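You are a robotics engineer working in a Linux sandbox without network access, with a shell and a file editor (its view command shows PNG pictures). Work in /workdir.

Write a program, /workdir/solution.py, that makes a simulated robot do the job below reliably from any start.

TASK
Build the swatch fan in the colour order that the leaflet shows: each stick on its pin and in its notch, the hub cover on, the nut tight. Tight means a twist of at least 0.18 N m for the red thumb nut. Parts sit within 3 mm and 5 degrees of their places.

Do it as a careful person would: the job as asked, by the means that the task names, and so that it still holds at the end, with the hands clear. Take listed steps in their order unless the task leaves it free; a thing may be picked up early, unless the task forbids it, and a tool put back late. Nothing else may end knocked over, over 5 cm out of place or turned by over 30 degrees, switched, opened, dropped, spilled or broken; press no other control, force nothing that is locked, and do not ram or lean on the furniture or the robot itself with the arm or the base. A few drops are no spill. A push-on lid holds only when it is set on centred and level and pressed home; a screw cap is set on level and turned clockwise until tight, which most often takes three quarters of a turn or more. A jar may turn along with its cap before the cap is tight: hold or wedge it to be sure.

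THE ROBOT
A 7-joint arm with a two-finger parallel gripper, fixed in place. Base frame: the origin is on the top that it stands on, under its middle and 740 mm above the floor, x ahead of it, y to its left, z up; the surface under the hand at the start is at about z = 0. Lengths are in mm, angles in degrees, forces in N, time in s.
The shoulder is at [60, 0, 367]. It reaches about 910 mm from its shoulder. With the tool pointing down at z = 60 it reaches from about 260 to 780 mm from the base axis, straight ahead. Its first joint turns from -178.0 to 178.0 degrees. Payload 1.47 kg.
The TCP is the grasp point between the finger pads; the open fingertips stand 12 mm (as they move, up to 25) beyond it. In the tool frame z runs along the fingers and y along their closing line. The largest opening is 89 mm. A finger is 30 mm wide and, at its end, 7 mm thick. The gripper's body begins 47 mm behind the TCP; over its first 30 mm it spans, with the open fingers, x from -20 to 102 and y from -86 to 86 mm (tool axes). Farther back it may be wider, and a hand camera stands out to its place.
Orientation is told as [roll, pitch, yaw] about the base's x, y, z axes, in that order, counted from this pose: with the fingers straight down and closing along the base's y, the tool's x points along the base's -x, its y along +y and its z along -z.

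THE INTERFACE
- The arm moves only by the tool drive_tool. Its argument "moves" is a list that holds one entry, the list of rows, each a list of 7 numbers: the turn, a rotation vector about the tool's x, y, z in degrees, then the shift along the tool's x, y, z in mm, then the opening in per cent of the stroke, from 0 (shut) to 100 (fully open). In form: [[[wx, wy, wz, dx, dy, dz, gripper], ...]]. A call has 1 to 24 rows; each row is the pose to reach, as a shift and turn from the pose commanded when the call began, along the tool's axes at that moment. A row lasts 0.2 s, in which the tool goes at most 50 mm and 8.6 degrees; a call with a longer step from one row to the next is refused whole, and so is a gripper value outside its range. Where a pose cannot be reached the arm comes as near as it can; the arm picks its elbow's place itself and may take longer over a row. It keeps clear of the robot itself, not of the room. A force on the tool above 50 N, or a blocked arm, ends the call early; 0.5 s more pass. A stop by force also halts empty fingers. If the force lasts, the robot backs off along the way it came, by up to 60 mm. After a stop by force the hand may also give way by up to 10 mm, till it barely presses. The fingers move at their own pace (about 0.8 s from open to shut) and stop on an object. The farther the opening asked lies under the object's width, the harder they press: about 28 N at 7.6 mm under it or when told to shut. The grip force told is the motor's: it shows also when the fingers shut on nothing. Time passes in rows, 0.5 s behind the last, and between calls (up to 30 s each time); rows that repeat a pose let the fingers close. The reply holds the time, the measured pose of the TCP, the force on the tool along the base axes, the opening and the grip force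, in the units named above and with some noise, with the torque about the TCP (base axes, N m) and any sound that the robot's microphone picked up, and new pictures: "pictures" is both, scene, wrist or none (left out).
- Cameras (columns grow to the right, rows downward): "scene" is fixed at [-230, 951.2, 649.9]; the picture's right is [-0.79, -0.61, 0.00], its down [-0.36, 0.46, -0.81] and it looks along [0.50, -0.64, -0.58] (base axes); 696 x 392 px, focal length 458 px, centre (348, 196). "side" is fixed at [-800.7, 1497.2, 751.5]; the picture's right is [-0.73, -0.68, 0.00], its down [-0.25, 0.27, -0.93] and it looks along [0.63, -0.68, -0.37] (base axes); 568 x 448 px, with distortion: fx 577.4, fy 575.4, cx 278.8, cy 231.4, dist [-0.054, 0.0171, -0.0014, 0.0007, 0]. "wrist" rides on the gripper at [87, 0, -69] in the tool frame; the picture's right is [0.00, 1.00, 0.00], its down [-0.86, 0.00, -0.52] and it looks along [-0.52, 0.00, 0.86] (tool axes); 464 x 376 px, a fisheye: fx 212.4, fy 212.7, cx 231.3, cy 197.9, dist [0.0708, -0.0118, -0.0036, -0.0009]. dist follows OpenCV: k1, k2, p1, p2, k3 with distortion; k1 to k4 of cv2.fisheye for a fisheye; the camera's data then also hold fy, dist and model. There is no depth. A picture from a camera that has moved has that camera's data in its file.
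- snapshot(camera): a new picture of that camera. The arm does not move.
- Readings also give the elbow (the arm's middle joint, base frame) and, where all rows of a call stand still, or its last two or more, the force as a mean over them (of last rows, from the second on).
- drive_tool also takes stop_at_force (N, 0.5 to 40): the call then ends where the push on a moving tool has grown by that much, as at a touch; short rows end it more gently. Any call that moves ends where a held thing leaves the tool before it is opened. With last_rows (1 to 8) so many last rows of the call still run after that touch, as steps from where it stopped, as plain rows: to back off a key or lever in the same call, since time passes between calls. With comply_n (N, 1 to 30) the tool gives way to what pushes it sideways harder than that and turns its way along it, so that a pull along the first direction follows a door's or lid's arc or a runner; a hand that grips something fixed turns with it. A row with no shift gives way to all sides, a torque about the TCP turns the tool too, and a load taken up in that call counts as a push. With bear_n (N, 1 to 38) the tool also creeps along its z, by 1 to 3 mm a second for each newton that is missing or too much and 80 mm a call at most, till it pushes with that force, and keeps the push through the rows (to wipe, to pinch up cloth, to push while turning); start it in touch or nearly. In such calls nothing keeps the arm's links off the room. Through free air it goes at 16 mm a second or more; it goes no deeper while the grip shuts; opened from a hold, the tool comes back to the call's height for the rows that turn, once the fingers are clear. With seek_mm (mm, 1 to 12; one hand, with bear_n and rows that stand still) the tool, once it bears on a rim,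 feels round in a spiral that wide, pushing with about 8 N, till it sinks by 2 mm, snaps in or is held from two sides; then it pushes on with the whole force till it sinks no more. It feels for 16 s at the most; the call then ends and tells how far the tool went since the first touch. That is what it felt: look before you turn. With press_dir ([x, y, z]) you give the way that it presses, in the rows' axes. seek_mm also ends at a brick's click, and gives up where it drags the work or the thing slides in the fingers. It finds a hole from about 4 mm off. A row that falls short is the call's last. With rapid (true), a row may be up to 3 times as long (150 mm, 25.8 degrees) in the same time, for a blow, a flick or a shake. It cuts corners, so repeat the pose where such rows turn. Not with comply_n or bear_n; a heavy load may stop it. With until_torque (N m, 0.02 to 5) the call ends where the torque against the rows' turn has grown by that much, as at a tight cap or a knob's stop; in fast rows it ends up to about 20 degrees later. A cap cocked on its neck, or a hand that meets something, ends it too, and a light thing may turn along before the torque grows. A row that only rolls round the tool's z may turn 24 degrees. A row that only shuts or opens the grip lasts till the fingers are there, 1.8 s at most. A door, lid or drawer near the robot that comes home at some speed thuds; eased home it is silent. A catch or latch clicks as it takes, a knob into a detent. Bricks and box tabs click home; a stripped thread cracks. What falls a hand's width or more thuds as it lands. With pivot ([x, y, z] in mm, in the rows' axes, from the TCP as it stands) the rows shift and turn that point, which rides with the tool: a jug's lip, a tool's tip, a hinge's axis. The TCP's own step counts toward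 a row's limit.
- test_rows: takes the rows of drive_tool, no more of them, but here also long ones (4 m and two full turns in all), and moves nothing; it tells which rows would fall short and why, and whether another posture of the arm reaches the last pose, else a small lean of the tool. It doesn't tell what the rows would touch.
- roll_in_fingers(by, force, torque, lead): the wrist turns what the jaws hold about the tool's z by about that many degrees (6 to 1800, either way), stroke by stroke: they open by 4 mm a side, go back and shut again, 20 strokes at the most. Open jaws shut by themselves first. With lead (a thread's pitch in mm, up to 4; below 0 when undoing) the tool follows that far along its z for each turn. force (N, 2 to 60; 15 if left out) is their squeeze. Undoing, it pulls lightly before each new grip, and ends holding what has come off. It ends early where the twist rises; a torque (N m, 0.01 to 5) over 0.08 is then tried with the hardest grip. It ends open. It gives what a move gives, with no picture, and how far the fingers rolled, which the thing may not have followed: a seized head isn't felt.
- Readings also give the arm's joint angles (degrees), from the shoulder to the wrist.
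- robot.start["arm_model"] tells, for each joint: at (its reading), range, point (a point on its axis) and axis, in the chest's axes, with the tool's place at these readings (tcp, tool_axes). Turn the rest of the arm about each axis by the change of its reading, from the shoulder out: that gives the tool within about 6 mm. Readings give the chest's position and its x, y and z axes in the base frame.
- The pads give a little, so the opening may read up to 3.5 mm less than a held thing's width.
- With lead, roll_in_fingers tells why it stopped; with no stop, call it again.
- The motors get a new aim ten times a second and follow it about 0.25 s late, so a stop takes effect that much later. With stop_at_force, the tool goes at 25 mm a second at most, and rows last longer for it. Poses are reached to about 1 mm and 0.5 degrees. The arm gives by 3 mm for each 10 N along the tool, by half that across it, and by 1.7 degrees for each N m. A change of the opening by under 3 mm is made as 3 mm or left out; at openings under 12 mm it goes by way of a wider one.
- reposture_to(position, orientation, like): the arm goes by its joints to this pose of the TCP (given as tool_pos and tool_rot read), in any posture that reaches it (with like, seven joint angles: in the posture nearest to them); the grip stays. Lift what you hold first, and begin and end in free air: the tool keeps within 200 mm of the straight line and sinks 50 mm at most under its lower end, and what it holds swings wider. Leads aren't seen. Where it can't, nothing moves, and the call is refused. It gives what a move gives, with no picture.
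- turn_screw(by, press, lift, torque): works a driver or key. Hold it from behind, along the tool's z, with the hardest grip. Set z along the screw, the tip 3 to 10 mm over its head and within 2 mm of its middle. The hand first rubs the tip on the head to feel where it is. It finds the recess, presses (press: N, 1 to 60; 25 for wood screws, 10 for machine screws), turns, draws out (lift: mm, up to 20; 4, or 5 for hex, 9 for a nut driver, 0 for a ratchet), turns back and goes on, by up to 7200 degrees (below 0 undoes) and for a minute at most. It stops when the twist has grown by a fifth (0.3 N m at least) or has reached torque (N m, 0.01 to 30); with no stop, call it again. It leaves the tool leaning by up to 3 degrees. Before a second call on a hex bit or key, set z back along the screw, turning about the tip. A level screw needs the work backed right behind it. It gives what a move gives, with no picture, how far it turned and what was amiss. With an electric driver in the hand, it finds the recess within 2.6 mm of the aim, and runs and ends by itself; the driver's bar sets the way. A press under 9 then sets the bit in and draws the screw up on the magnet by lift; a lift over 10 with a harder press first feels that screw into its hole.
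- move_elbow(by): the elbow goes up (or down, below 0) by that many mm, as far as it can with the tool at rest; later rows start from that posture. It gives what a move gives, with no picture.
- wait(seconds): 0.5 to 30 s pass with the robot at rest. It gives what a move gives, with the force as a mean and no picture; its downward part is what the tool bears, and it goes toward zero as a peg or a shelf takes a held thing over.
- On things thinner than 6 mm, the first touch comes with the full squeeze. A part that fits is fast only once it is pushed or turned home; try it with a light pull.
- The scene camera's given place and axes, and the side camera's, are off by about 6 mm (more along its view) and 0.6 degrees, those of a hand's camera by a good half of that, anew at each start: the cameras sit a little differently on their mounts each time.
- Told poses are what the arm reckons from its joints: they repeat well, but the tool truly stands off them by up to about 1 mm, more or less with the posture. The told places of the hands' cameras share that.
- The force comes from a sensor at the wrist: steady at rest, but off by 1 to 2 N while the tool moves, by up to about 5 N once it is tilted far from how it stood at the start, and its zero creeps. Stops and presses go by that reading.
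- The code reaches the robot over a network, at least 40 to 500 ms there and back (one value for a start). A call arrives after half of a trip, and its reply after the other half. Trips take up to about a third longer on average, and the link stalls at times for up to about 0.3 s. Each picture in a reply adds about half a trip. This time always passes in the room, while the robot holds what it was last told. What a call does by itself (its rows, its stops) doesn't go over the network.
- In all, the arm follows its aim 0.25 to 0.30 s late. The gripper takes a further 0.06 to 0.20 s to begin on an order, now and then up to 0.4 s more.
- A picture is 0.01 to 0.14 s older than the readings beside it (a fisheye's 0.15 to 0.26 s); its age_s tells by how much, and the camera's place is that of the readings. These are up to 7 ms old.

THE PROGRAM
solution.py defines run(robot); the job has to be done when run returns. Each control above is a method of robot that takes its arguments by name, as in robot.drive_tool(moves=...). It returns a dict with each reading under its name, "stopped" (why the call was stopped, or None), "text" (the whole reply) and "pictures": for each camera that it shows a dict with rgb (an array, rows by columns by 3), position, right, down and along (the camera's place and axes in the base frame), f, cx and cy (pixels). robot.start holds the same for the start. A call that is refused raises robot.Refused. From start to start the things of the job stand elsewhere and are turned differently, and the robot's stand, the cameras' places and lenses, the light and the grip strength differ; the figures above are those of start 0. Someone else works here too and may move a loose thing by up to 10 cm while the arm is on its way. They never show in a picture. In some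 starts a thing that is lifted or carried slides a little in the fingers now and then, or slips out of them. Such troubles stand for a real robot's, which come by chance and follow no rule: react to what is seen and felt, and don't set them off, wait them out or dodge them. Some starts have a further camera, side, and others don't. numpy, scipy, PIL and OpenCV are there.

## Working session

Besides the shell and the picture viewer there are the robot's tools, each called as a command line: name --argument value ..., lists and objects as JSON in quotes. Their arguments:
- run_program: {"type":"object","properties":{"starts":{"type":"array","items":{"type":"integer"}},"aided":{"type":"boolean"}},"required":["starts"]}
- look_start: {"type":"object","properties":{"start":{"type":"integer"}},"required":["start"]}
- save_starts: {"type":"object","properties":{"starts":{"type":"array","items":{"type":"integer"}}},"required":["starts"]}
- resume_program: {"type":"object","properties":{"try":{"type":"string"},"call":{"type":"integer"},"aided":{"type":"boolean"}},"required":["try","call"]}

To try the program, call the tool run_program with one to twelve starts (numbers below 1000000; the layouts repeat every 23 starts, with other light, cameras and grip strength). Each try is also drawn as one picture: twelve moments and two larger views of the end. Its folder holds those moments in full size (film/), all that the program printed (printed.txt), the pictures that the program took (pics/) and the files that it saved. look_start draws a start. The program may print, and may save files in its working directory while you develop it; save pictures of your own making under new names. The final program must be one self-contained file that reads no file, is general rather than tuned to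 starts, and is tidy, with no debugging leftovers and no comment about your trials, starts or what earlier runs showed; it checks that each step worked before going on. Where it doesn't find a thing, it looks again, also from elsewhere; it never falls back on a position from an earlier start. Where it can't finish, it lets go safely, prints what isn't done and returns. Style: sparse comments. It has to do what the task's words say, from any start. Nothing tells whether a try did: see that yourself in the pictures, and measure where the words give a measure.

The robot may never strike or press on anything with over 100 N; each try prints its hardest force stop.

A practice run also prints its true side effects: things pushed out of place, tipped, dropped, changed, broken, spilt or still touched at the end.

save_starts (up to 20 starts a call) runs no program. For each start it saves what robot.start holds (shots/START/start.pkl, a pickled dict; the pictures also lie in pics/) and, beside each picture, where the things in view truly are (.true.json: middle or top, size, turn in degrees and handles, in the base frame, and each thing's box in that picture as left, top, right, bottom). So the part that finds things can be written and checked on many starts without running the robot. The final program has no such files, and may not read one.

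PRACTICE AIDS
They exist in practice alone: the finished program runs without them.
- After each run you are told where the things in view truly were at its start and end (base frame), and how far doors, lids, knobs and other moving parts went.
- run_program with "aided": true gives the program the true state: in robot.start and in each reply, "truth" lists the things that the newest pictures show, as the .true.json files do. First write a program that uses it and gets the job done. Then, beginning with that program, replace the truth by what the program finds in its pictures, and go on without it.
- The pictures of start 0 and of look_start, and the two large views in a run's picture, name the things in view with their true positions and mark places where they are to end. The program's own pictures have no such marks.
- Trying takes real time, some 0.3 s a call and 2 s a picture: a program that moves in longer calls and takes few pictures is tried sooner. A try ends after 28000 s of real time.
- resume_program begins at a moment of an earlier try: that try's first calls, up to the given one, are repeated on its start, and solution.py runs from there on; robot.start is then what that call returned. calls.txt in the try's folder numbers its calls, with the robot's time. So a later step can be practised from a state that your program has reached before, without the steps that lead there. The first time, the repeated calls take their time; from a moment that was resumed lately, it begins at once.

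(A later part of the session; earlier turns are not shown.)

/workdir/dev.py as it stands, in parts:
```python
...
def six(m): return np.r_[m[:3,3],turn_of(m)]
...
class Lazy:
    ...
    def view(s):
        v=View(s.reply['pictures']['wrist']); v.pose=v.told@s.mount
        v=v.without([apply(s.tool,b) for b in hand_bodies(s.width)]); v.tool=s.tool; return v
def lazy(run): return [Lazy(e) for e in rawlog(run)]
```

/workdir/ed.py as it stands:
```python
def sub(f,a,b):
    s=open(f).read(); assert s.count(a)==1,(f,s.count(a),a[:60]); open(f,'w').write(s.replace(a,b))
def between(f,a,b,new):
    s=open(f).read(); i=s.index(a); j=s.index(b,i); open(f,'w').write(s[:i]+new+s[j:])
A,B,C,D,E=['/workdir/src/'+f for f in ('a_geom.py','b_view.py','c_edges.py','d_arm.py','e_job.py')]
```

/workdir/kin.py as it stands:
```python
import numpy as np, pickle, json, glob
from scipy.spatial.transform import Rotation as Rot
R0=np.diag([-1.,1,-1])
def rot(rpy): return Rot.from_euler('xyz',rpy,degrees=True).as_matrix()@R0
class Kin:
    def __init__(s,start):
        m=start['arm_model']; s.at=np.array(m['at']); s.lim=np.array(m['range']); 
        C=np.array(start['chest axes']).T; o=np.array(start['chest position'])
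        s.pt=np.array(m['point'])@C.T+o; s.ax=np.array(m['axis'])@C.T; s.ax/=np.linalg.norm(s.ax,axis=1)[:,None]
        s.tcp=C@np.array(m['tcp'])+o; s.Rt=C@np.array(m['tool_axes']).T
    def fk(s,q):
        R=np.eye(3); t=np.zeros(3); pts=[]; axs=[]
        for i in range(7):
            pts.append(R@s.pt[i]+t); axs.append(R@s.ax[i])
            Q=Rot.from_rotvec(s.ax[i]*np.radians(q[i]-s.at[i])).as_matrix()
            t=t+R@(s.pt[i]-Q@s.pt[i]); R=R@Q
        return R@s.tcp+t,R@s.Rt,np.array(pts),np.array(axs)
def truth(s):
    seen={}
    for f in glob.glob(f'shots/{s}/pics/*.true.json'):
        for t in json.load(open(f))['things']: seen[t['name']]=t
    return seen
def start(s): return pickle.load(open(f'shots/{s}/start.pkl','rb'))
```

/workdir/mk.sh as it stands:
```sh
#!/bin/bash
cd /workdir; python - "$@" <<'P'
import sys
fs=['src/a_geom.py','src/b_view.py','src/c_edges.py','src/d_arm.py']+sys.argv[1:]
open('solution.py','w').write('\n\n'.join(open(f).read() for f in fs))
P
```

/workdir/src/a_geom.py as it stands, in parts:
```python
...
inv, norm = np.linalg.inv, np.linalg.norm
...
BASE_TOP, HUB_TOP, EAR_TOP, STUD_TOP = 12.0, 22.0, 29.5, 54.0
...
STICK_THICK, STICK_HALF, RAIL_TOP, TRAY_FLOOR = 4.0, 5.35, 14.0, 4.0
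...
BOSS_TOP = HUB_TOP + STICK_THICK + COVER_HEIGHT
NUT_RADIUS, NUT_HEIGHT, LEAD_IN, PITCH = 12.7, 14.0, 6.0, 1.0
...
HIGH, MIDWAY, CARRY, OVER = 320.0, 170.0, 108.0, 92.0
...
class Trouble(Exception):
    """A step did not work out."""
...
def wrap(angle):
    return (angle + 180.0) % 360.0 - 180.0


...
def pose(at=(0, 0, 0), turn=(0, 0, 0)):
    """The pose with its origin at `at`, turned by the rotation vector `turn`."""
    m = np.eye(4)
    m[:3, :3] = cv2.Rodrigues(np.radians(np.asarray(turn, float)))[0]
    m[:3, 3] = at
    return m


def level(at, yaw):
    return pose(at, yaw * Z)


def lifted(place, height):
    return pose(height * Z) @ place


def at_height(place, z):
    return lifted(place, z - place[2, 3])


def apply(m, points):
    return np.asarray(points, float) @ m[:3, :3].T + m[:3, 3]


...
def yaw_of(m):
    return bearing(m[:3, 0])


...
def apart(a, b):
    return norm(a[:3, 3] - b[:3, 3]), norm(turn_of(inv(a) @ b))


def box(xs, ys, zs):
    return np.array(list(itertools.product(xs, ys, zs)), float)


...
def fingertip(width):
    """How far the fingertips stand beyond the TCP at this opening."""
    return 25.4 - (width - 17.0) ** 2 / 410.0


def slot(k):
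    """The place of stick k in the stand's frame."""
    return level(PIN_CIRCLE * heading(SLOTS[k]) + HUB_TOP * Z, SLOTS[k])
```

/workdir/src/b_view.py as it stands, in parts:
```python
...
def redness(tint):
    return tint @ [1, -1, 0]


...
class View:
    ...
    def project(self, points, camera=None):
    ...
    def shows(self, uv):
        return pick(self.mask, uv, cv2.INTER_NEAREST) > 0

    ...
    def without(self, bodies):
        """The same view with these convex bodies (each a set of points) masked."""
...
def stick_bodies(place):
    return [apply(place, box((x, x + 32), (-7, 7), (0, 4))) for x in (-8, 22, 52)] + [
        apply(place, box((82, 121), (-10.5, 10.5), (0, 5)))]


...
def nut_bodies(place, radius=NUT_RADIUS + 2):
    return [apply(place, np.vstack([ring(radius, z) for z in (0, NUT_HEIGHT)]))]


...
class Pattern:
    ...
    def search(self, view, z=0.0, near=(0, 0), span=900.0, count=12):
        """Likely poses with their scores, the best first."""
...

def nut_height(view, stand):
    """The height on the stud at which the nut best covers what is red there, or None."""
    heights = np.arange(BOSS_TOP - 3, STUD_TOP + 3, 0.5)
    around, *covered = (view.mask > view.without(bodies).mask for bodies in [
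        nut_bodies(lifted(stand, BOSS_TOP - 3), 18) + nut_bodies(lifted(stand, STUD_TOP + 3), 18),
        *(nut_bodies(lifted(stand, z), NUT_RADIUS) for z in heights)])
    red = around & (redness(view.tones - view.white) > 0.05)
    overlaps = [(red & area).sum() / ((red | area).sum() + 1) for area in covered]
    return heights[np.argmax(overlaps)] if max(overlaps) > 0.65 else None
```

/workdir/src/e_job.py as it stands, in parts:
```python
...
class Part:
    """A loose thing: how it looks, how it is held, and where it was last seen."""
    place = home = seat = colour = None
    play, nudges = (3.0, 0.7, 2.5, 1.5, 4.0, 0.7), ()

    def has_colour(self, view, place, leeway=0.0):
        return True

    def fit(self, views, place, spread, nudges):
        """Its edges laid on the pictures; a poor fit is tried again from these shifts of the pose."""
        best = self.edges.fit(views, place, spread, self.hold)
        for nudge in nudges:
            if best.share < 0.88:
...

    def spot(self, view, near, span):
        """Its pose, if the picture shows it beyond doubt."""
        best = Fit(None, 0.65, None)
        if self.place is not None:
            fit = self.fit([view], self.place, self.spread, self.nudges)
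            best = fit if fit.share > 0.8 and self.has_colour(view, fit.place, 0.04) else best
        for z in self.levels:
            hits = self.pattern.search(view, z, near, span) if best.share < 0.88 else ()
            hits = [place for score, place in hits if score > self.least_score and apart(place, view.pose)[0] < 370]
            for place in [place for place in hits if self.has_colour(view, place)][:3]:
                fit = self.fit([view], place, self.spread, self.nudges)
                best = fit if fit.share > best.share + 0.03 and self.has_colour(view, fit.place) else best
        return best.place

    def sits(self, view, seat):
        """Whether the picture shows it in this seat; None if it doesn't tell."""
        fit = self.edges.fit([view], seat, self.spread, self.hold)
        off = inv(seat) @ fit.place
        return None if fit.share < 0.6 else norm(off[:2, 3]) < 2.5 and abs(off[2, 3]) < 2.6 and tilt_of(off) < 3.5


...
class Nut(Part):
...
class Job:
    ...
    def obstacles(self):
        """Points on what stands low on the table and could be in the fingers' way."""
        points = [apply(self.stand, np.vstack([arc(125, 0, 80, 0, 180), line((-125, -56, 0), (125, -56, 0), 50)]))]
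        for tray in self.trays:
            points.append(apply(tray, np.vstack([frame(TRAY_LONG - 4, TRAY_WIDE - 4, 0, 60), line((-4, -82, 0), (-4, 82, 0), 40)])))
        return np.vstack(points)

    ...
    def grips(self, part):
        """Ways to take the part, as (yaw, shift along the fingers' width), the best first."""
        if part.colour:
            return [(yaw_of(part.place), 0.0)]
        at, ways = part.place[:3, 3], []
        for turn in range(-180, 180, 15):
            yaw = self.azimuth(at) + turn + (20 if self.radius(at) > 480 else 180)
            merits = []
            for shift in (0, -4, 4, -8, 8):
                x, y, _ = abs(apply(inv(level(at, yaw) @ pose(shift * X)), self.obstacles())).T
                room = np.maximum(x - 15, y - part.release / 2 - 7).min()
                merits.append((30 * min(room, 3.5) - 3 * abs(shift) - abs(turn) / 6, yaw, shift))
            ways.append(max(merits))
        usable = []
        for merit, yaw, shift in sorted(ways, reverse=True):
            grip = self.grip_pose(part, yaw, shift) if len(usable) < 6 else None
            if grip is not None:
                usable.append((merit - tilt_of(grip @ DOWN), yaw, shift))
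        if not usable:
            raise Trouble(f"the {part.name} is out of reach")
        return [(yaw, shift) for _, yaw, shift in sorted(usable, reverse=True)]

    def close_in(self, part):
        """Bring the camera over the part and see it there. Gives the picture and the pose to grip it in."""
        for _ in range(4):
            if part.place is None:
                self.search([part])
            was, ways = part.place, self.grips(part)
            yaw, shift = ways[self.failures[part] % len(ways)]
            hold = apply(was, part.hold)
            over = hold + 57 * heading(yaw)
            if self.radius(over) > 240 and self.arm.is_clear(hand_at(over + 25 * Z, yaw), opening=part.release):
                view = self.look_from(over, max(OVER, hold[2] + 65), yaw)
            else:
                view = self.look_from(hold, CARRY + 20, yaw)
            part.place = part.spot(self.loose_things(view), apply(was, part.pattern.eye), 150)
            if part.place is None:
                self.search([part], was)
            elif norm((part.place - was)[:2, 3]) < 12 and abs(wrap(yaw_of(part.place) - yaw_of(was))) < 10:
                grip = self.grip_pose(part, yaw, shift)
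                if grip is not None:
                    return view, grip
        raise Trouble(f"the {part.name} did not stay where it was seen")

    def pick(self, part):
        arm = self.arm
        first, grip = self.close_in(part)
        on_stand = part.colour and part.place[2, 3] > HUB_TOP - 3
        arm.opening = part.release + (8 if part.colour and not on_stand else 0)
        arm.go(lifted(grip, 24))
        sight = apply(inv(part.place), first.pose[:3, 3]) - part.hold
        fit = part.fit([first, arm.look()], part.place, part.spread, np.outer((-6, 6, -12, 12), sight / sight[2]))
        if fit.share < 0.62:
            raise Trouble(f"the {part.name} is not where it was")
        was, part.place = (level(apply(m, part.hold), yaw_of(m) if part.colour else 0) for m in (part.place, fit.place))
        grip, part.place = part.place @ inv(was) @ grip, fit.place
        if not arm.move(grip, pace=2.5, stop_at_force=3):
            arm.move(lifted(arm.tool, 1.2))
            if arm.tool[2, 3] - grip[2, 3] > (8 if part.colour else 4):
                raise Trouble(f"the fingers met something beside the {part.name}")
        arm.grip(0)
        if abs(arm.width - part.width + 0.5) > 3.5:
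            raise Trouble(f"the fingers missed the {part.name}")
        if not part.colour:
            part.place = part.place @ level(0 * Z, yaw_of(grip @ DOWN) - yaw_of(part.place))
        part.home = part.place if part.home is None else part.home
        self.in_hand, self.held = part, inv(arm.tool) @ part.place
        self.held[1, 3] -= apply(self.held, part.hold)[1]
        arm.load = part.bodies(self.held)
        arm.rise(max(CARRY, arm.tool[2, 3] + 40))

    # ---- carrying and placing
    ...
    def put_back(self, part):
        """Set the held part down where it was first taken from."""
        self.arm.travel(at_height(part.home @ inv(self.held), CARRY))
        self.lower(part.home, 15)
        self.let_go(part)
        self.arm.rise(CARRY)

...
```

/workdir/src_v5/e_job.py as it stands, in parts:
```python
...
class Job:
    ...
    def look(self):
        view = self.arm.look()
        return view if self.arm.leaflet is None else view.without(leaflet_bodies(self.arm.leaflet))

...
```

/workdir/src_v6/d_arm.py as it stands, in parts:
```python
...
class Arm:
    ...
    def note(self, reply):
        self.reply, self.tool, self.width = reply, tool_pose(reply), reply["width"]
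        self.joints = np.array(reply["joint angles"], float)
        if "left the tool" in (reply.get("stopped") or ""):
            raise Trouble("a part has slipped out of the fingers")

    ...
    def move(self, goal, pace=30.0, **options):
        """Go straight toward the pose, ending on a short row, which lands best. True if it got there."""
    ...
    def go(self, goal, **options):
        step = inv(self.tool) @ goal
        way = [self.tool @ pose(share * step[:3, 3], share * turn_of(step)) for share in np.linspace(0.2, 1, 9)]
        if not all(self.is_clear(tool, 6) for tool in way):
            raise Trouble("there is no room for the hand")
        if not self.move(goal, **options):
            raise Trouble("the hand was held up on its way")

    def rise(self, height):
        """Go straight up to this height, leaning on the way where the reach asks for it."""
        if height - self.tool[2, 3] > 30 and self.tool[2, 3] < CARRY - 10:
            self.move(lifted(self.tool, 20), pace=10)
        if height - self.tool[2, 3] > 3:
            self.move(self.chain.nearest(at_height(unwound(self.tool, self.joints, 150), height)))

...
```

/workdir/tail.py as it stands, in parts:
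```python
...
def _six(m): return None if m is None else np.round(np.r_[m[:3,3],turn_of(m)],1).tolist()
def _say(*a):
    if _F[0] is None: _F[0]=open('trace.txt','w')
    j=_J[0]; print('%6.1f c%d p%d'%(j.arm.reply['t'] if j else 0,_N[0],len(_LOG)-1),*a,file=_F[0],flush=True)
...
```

View /workdir/m0.png

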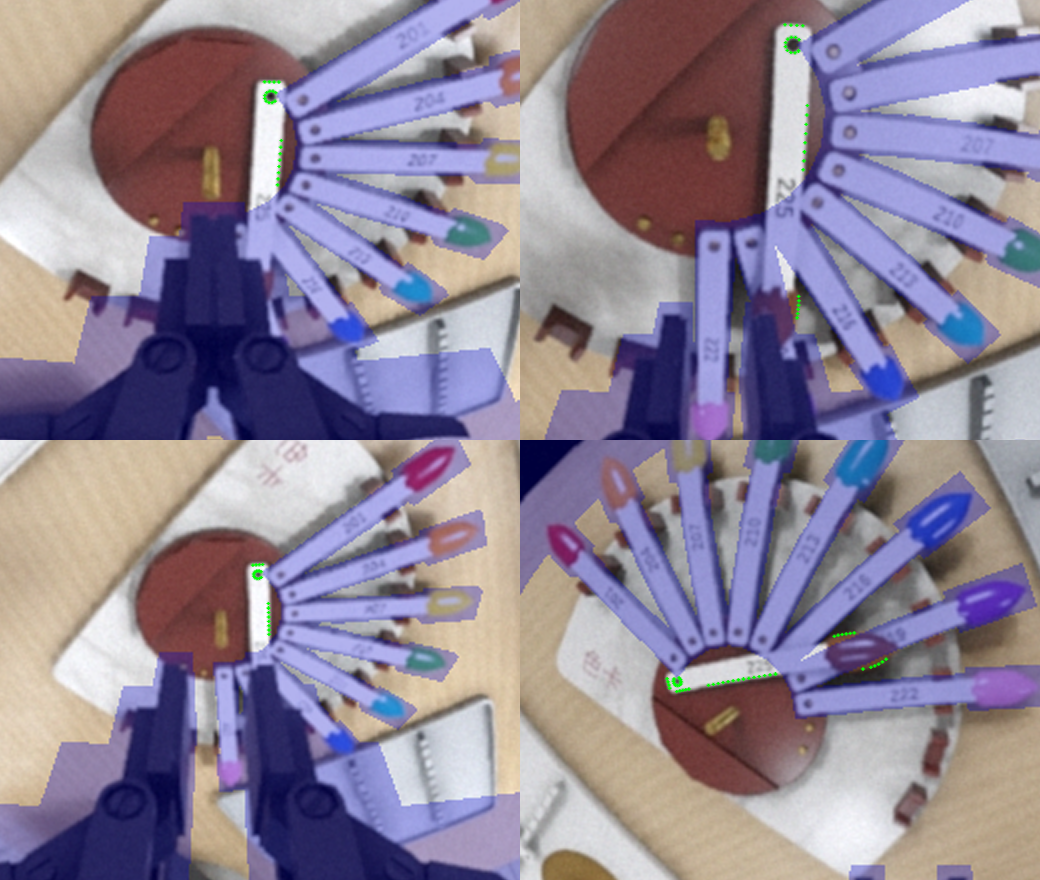

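```bash
cd /workdir; python - <<'E'
from ed import *
s=open(B).read(); i=s.index("def nut_height(view, stand):")
open(B,'w').write(s[:i]+'''def red_overlaps(view, places):
    """How well the nut, in each of these poses, covers what is red around them."""
    around = view.mask > view.without([body for place in places for body in nut_bodies(place, 18)]).mask
    red = around & (redness(view.tones - view.white) > 0.05)
    areas = (view.mask > view.without(nut_bodies(place, NUT_RADIUS)).mask for place in places)
    return np.array([(red & area).sum() / ((red | area).sum() + 1) for area in areas])


def nut_height(view, stand):
    """The height of the nut on the stud, or None."""
    heights = np.arange(BOSS_TOP - 3, STUD_TOP + 3, 0.5)
    overlaps = red_overlaps(view, [lifted(stand, z) for z in heights])
    return heights[overlaps.argmax()] if overlaps.max() > 0.65 else None


def nut_on_side(view, near):
    """For a nut that lies on its side about here, a level pose under it with x along its hole; else None."""
    best = np.r_[near[:2], 0]
    for step, turns in ((3, range(0, 180, 15)), (2, (-8, 0, 8)), (1, (-4, 0, 4))):
        tries = best + box((-step, 0, step), (-step, 0, step), turns)
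        places = [level((x, y, TRAY_FLOOR / 2), yaw) for x, y, yaw in tries]
        overlaps = red_overlaps(view, [m @ pose((-NUT_HEIGHT / 2, 0, NUT_RADIUS), 90 * Y) for m in places])
        best = tries[overlaps.argmax()]
    return places[overlaps.argmax()] if overlaps.max() > 0.75 else None
''')
sub(E,'''    place = home = seat = colour = None
''','''    place = home = seat = colour = None
    on_side, balks = False, 0
''')
sub(E,'''    def sits(self, view, seat):
        height = nut_height''','''    def spot(self, view, near, span):
        place = super().spot(view, near, span)
        self.on_side = place is None
        for score, rough in self.pattern.search(view, 2 * TRAY_FLOOR, near, span)[:2] if self.on_side else ():
            if place is None and score > self.least_score and apart(rough, view.pose)[0] < 300:
                place = nut_on_side(view, rough[:3, 3])
        return place

    def sits(self, view, seat):
        height = nut_height''')
sub(E,'''            return [(yaw_of(part.place), 0.0)]
''','''            return [(yaw_of(part.place), shift) for shift in (0, 0, 18, -18, -30, 32)]
''')
sub(E,"ways[self.failures[part] % len(ways)]","ways[part.balks % len(ways)]")
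sub(E,'''            elif norm((part.place - was)[:2, 3]) < 12 and abs(wrap(yaw_of(part.place) - yaw_of(was))) < 10:
''','''            elif norm((part.place - was)[:2, 3]) < 12 and (not part.colour or abs(wrap(yaw_of(part.place) - yaw)) < 10):
''')
sub(E,'''    def pick(self, part):
        arm = self.arm
        first, grip = self.close_in(part)
        on_stand = part.colour and part.place[2, 3] > HUB_TOP - 3
        arm.opening = part.release + (8 if part.colour and not on_stand else 0)
''','''    def topple(self, nut, grip):
        """Nudge the nut that lies on its side over onto its face, with a corner of the shut fingertips."""
        arm, at = self.arm, at_height(nut.place, 2 * NUT_RADIUS - 3.5)[:3, 3]
        way = max((nut.place[:3, 0], -nut.place[:3, 0]), key=lambda way: norm(self.obstacles() - at - 20 * way, axis=1).min())
        corners = apply(grip, box((-15, 15), (-7, 7), (fingertip(0),)))
        start = pose(at - 13 * way - corners[(corners @ way).argmax()]) @ grip
        arm.grip(0)
        arm.go(lifted(start, 20))
        if arm.move(start, pace=3, stop_at_force=3):
            arm.move(pose(26 * way) @ start, pace=3, stop_at_force=3)
        nut.place = pose(20 * way) @ nut.place

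    def pick(self, part):
        arm = self.arm
        first, grip = self.close_in(part)
        part.balks += 1
        if part.on_side:
            self.topple(part, grip)
            raise Trouble(f"the {part.name} lies on its side")
        roomy = part.colour and part.place[2, 3] < HUB_TOP - 3 and part.balks == 1
        arm.opening = part.release + (8 if roomy else 0)
''')
sub(E,'''        arm.load = part.bodies(self.held)
        arm.rise(max(CARRY, arm.tool[2, 3] + 40))
''','''        arm.load, part.balks = part.bodies(self.held), 0
        arm.rise(max(CARRY, arm.tool[2, 3] + 40))
        if part.colour and abs(apply(self.held, part.hold)[0]) > 14:
            self.put_back(part)
            raise Trouble(f"the {part.name} is held too far from its middle")
''')
E
cat > t38.py <<'E'
from dev import *
L=lazy('022_start20'); n=0
for i in range(180,330):
    l=L[i]; t=l.truth.get('red thumb nut')
    if not t or t['tilt']!=90: continue
    v=l.view(); d=norm(v.pose[:3,3]-t['centre'])
    if d>320 or not v.shows(v.project(np.array([t['centre']],float)))[0]: continue
    p=Nut(); t0=time.time(); m=p.spot(v.without([b for k in range(10) for b in stick_bodies(l.stand@slot(k))]),apply(v.pose,170*Z),300)
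    o=None if m is None else red_overlaps(v,[m@pose((-7,0,NUT_RADIUS),90*Y)])
    print(i,int(d),t['centre'],t['yaw'],p.on_side,None if m is None else six(m),o,'%.1fs'%(time.time()-t0)); n+=1
    if n>14: break
E
python t38.py
```

```text
180 307 [370.0, 194.0, 13.0] -3.0 True None None 0.1s
181 262 [370.0, 194.0, 13.0] -3.0 True [369.83 195.18   2.     0.     0.    79.  ] [0.93] 0.2s
183 284 [370.0, 194.0, 13.0] -3.0 True [370.17 195.79   2.     0.     0.    93.  ] [0.95] 0.2s
184 299 [370.0, 194.0, 13.0] -3.0 True [369.65 195.31   2.     0.     0.    79.  ] [0.94] 0.2s
185 299 [370.0, 194.0, 13.0] -3.0 True [370.05 194.57   2.     0.     0.    79.  ] [0.93] 0.2s
186 317 [370.0, 194.0, 13.0] -3.0 True None None 0.1s
187 265 [370.0, 194.0, 13.0] -3.0 True [370.28 194.9    2.     0.     0.   157.  ] [0.93] 0.2s
188 259 [370.0, 194.0, 13.0] -3.0 True [370.43 194.75   2.     0.     0.    79.  ] [0.92] 0.2s
198 256 [370.0, 194.0, 13.0] -3.0 True [370.   196.11   2.     0.     0.   161.  ] [0.94] 0.2s
199 269 [370.0, 194.0, 13.0] -3.0 True [368.51 195.78   2.     0.     0.    83.  ] [0.92] 0.2s
202 268 [370.0, 194.0, 13.0] -3.0 True [369.9  194.79   2.     0.     0.    79.  ] [0.94] 0.2s
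203 275 [370.0, 194.0, 13.0] -3.0 True [369.98 195.02   2.     0.     0.    79.  ] [0.92] 0.2s
204 250 [370.0, 194.0, 13.0] -3.0 True [370.33 195.39   2.     0.     0.   165.  ] [0.94] 0.2s
205 261 [370.0, 194.0, 13.0] -3.0 True [369.29 195.53   2.     0.     0.    79.  ] [0.93] 0.2s
207 244 [370.0, 194.0, 13.0] -3.0 True [369.69 194.94   2.     0.     0.   169.  ] [0.94] 0.2s
```

```bash
cd /workdir; python - <<'E'
from ed import *
sub(E,'''        first, grip = self.close_in(part)
        part.balks += 1
''','''        attempt, part.balks = part.balks, part.balks + 1
        first, grip = self.close_in(part, attempt)
''')
sub(E,"and part.balks == 1","and not attempt")
sub(E,"ways[part.balks % len(ways)]","ways[attempt % len(ways)]")
sub(E,"def close_in(self, part):","def close_in(self, part, attempt):")
E
cat > chaos_nut.py <<'E'
import random as _rd
_rng=_rd.Random(); _n=[0]
Job.next_part=lambda j:None if j.nut in j.seated else j.nut
Job.inspect=lambda j:None
def _nt(j): return [(t['centre'],t['yaw'],t['tilt']) for t in j.arm.reply.get('truth') or [] if 'thumb nut' in t['name']]
_pick0=Job.pick
def _pick(self,part):
    self.failures.clear() if _n[0]<6 else None
    _pick0(self,part); arm=self.arm; arm.look(); t=_nt(self); _say('HELD',t)
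    if not _n[0]: _rng.seed(str(self.robot.start['tool_pos']))
    if _n[0]>=6 or _n[0]>=2 and t and t[0][2]>120: return
    _n[0]+=1
    z0=(part.place@inv(self.held))[2,3]
    arm.move(at_height(arm.tool,z0+_rng.uniform(35,70))@pose(turn=-_rng.uniform(25,45)*Y))
    arm.grip(part.width+12); arm.grip(0); arm.look(); _say('DROP',_nt(self))
    raise Trouble('chaos drop')
Job.pick=_pick
_top=Job.topple
def _topple(self,nut,grip):
    _say('TOPPLE',_six(nut.place),_nt(self)); _top(self,nut,grip); self.arm.look(); _say('TOPPLED',_nt(self))
Job.topple=_topple
_run=run
def run(robot):
    class R:
        def __getattr__(s,k):
            if _J[0] and _J[0].arm.reply['t']>700: raise SystemExit
            return getattr(robot,k)
        def roll_in_fingers(s,**k):
            j=_J[0]; j.arm.note(robot.roll_in_fingers(**dict(k,by=900))); j.arm.opening=j.arm.width; j.arm.look(); _say('ROLLED',_nt(j)); j.tight=True; raise SystemExit
    try: _run(R())
    except SystemExit: print('end')
E
./mk.sh src/e_job.py tail.py chaos_nut.py; python -c "import solution"
```

```text
(no output)
```

run_program --starts '[112,108,109,116]' --aided true

```text
start 112: the simulator could not run this start; take another

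start 108: the program ran to its end; ended at 701 s after 263 calls; force stops 0; side effects: none; picture: runs/031_start108/film.png
truly, at the start (base frame, mm): swatch stand middle [226.0, 401.0, 27.0], turned -86.0 degrees; blue swatch stick middle [311.0, 738.0, 17.0], turned 8.0 degrees; red swatch stick middle [316.0, 705.0, 17.0], turned 8.0 degrees; black swatch stick middle [320.0, 671.0, 17.0], turned 8.0 degrees; yellow swatch stick middle [325.0, 637.0, 17.0], turned 8.0 degrees; pink swatch stick middle [329.0, 604.0, 17.0], turned 8.0 degrees; hub cover middle [203.0, 656.0, 12.0], turned -82.0 degrees; green swatch stick middle [332.0, 213.0, 17.0], turned 1.0 degrees; brown swatch stick middle [333.0, 179.0, 17.0], turned 1.0 degrees; orange swatch stick middle [333.0, 145.0, 17.0], turned 1.0 degrees; purple swatch stick middle [334.0, 111.0, 17.0], turned 1.0 degrees; teal swatch stick middle [334.0, 77.0, 17.0], turned 1.0 degrees; red thumb nut middle [204.0, 100.0, 11.0], turned 86.0 degrees; white swatch tray middle [277.0, 665.0, 9.0], turned -82.0 degrees
truly, at the end (base frame, mm): swatch stand middle [226.0, 401.0, 27.0], turned -86.0 degrees; blue swatch stick middle [295.0, 747.0, 17.0], turned 9.0 degrees; red swatch stick middle [301.0, 714.0, 17.0], turned 9.0 degrees; black swatch stick middle [302.0, 678.0, 18.0], turned 14.0 degrees; yellow swatch stick middle [312.0, 647.0, 17.0], turned 9.0 degrees; pink swatch stick middle [318.0, 613.0, 17.0], turned 9.0 degrees; hub cover middle [190.0, 661.0, 12.0], turned -81.0 degrees; green swatch stick middle [332.0, 213.0, 17.0], turned 1.0 degrees; brown swatch stick middle [333.0, 179.0, 17.0], turned 1.0 degrees; orange swatch stick middle [333.0, 145.0, 17.0], turned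 1.0 degrees; purple swatch stick middle [334.0, 111.0, 17.0], turned 1.0 degrees; teal swatch stick middle [334.0, 77.0, 17.0], turned 1.0 degrees; red thumb nut middle [204.0, 100.0, 11.0], turned 86.0 degrees; pink staff t-shirt middle [434.0, 899.0, 49.0], its own corners (two of the hem, then the upper outer ends) [[558.0, 902.0, 13.0], [423.0, 902.0, 5.0], [536.0, 972.0, 5.0], [508.0, 836.0, 5.0]], the middle of its top edge [297.0, 931.0, 6.0], 12% lying open; white swatch tray middle [264.0, 673.0, 9.0], turned -81.0 degrees; shirt basket middle [425.0, 903.0, 35.0], turned -91.0 degrees
!! t=134.4 pick: the thumb nut did not stay where it was seen
!! t=181.4 pick: the thumb nut did not stay where it was seen
!! t=206.2 pick: the thumb nut lies on its side
!! t=241.2 pick: the thumb nut lies on its side
!! t=255.7 pick: the hand was held up on its way
!! t=303.0 pick: the thumb nut did not stay where it was seen
!! t=349.5 pick: the thumb nut did not stay where it was seen
!! t=396.5 pick: the thumb nut did not stay where it was seen
!! t=417.3 pick: the hand was held up on its way
!! t=427.4 pick: the hand was held up on its way
!! t=436.9 pick: the hand was held up on its way
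!! t=484.9 pick: the thumb nut did not stay where it was seen
!! t=531.3 pick: the thumb nut did not stay where it was seen
!! t=578.3 pick: the thumb nut did not stay where it was seen
!! t=588.0 pick: the hand was held up on its way
!! t=625.4 pick: the hand was held up on its way
!! t=635.1 pick: the hand was held up on its way
!! t=682.9 pick: the thumb nut did not stay where it was seen
end

start 109: the simulator could not run this start; take another

start 116: the program ran to its end; ended at 701 s after 363 calls; force stops 1, the hardest at 50 N; side effects: none; picture: runs/031_start116/film.png
truly, at the start (base frame, mm): swatch stand middle [216.0, 356.0, 27.0], turned -176.0 degrees; blue swatch stick middle [330.0, 672.0, 17.0], turned -1.0 degrees; red swatch stick middle [329.0, 638.0, 17.0], turned -1.0 degrees; black swatch stick middle [329.0, 604.0, 17.0], turned -1.0 degrees; yellow swatch stick middle [328.0, 570.0, 17.0], turned -1.0 degrees; pink swatch stick middle [328.0, 536.0, 17.0], turned -1.0 degrees; hub cover middle [210.0, 605.0, 12.0], turned -91.0 degrees; green swatch stick middle [327.0, 145.0, 17.0], turned 2.0 degrees; brown swatch stick middle [328.0, 112.0, 17.0], turned 2.0 degrees; orange swatch stick middle [329.0, 78.0, 17.0], turned 2.0 degrees; purple swatch stick middle [330.0, 44.0, 17.0], turned 2.0 degrees; teal swatch stick middle [331.0, 10.0, 17.0], turned 2.0 degrees; red thumb nut middle [319.0, 207.0, 7.0], turned 154.0 degrees
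truly, at the end (base frame, mm): swatch stand middle [216.0, 356.0, 27.0], turned -176.0 degrees; blue swatch stick middle [330.0, 672.0, 17.0], turned -1.0 degrees; red swatch stick middle [329.0, 638.0, 17.0], turned -1.0 degrees; black swatch stick middle [329.0, 604.0, 17.0], turned -1.0 degrees; yellow swatch stick middle [328.0, 570.0, 17.0], turned -1.0 degrees; pink swatch stick middle [328.0, 536.0, 17.0], turned -1.0 degrees; hub cover middle [210.0, 605.0, 12.0], turned -91.0 degrees; green swatch stick middle [327.0, 145.0, 17.0], turned 2.0 degrees; brown swatch stick middle [328.0, 111.0, 17.0], turned 2.0 degrees; orange swatch stick middle [329.0, 77.0, 17.0], turned 2.0 degrees; purple swatch stick middle [330.0, 43.0, 17.0], turned 2.0 degrees; teal swatch stick middle [331.0, 9.0, 17.0], turned 2.0 degrees; red thumb nut middle [241.0, 260.0, 13.0], turned -153.0 degrees; white swatch tray middle [285.0, 605.0, 9.0], turned -91.0 degrees; pink staff t-shirt middle [433.0, 846.0, 49.0], its own corners (two of the hem, then the upper outer ends) [[558.0, 851.0, 13.0], [422.0, 849.0, 5.0], [535.0, 921.0, 5.0], [508.0, 784.0, 5.0]], the middle of its top edge [296.0, 877.0, 6.0], 12% lying open; shirt basket middle [425.0, 850.0, 35.0], turned -90.0 degrees
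!! t=108.7 install: chaos drop
!! t=128.9 pick: the thumb nut lies on its side
!! t=150.6 pick: the thumb nut lies on its side
!! t=171.5 pick: the thumb nut lies on its side
!! t=193.7 pick: the thumb nut lies on its side
!! t=222.6 install: chaos drop
!! t=240.1 pick: the thumb nut lies on its side
!! t=261.5 pick: the thumb nut lies on its side
!! t=283.5 pick: the thumb nut lies on its side
!! t=307.7 pick: the thumb nut lies on its side
!! t=338.2 install: chaos drop
!! t=382.4 pick: the thumb nut lies on its side
!! t=401.7 pick: the thumb nut lies on its side
!! t=449.6 pick: the thumb nut did not stay where it was seen
!! t=463.7 pick: the thumb nut lies on its side
!! t=509.7 pick: the thumb nut did not stay where it was seen
!! t=525.7 pick: the thumb nut lies on its side
!! t=538.8 pick: the hand was held up on its way
!! t=547.1 pick: the hand was held up on its way
!! t=561.7 pick: the thumb nut lies on its side
!! t=580.8 pick: the hand was held up on its way
!! t=601.3 pick: the thumb nut lies on its side
!! t=626.9 pick: the thumb nut lies on its side
!! t=640.6 pick: the hand was held up on its way
!! t=656.4 pick: the thumb nut lies on its side
!! t=687.5 pick: the thumb nut lies on its side
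end
```

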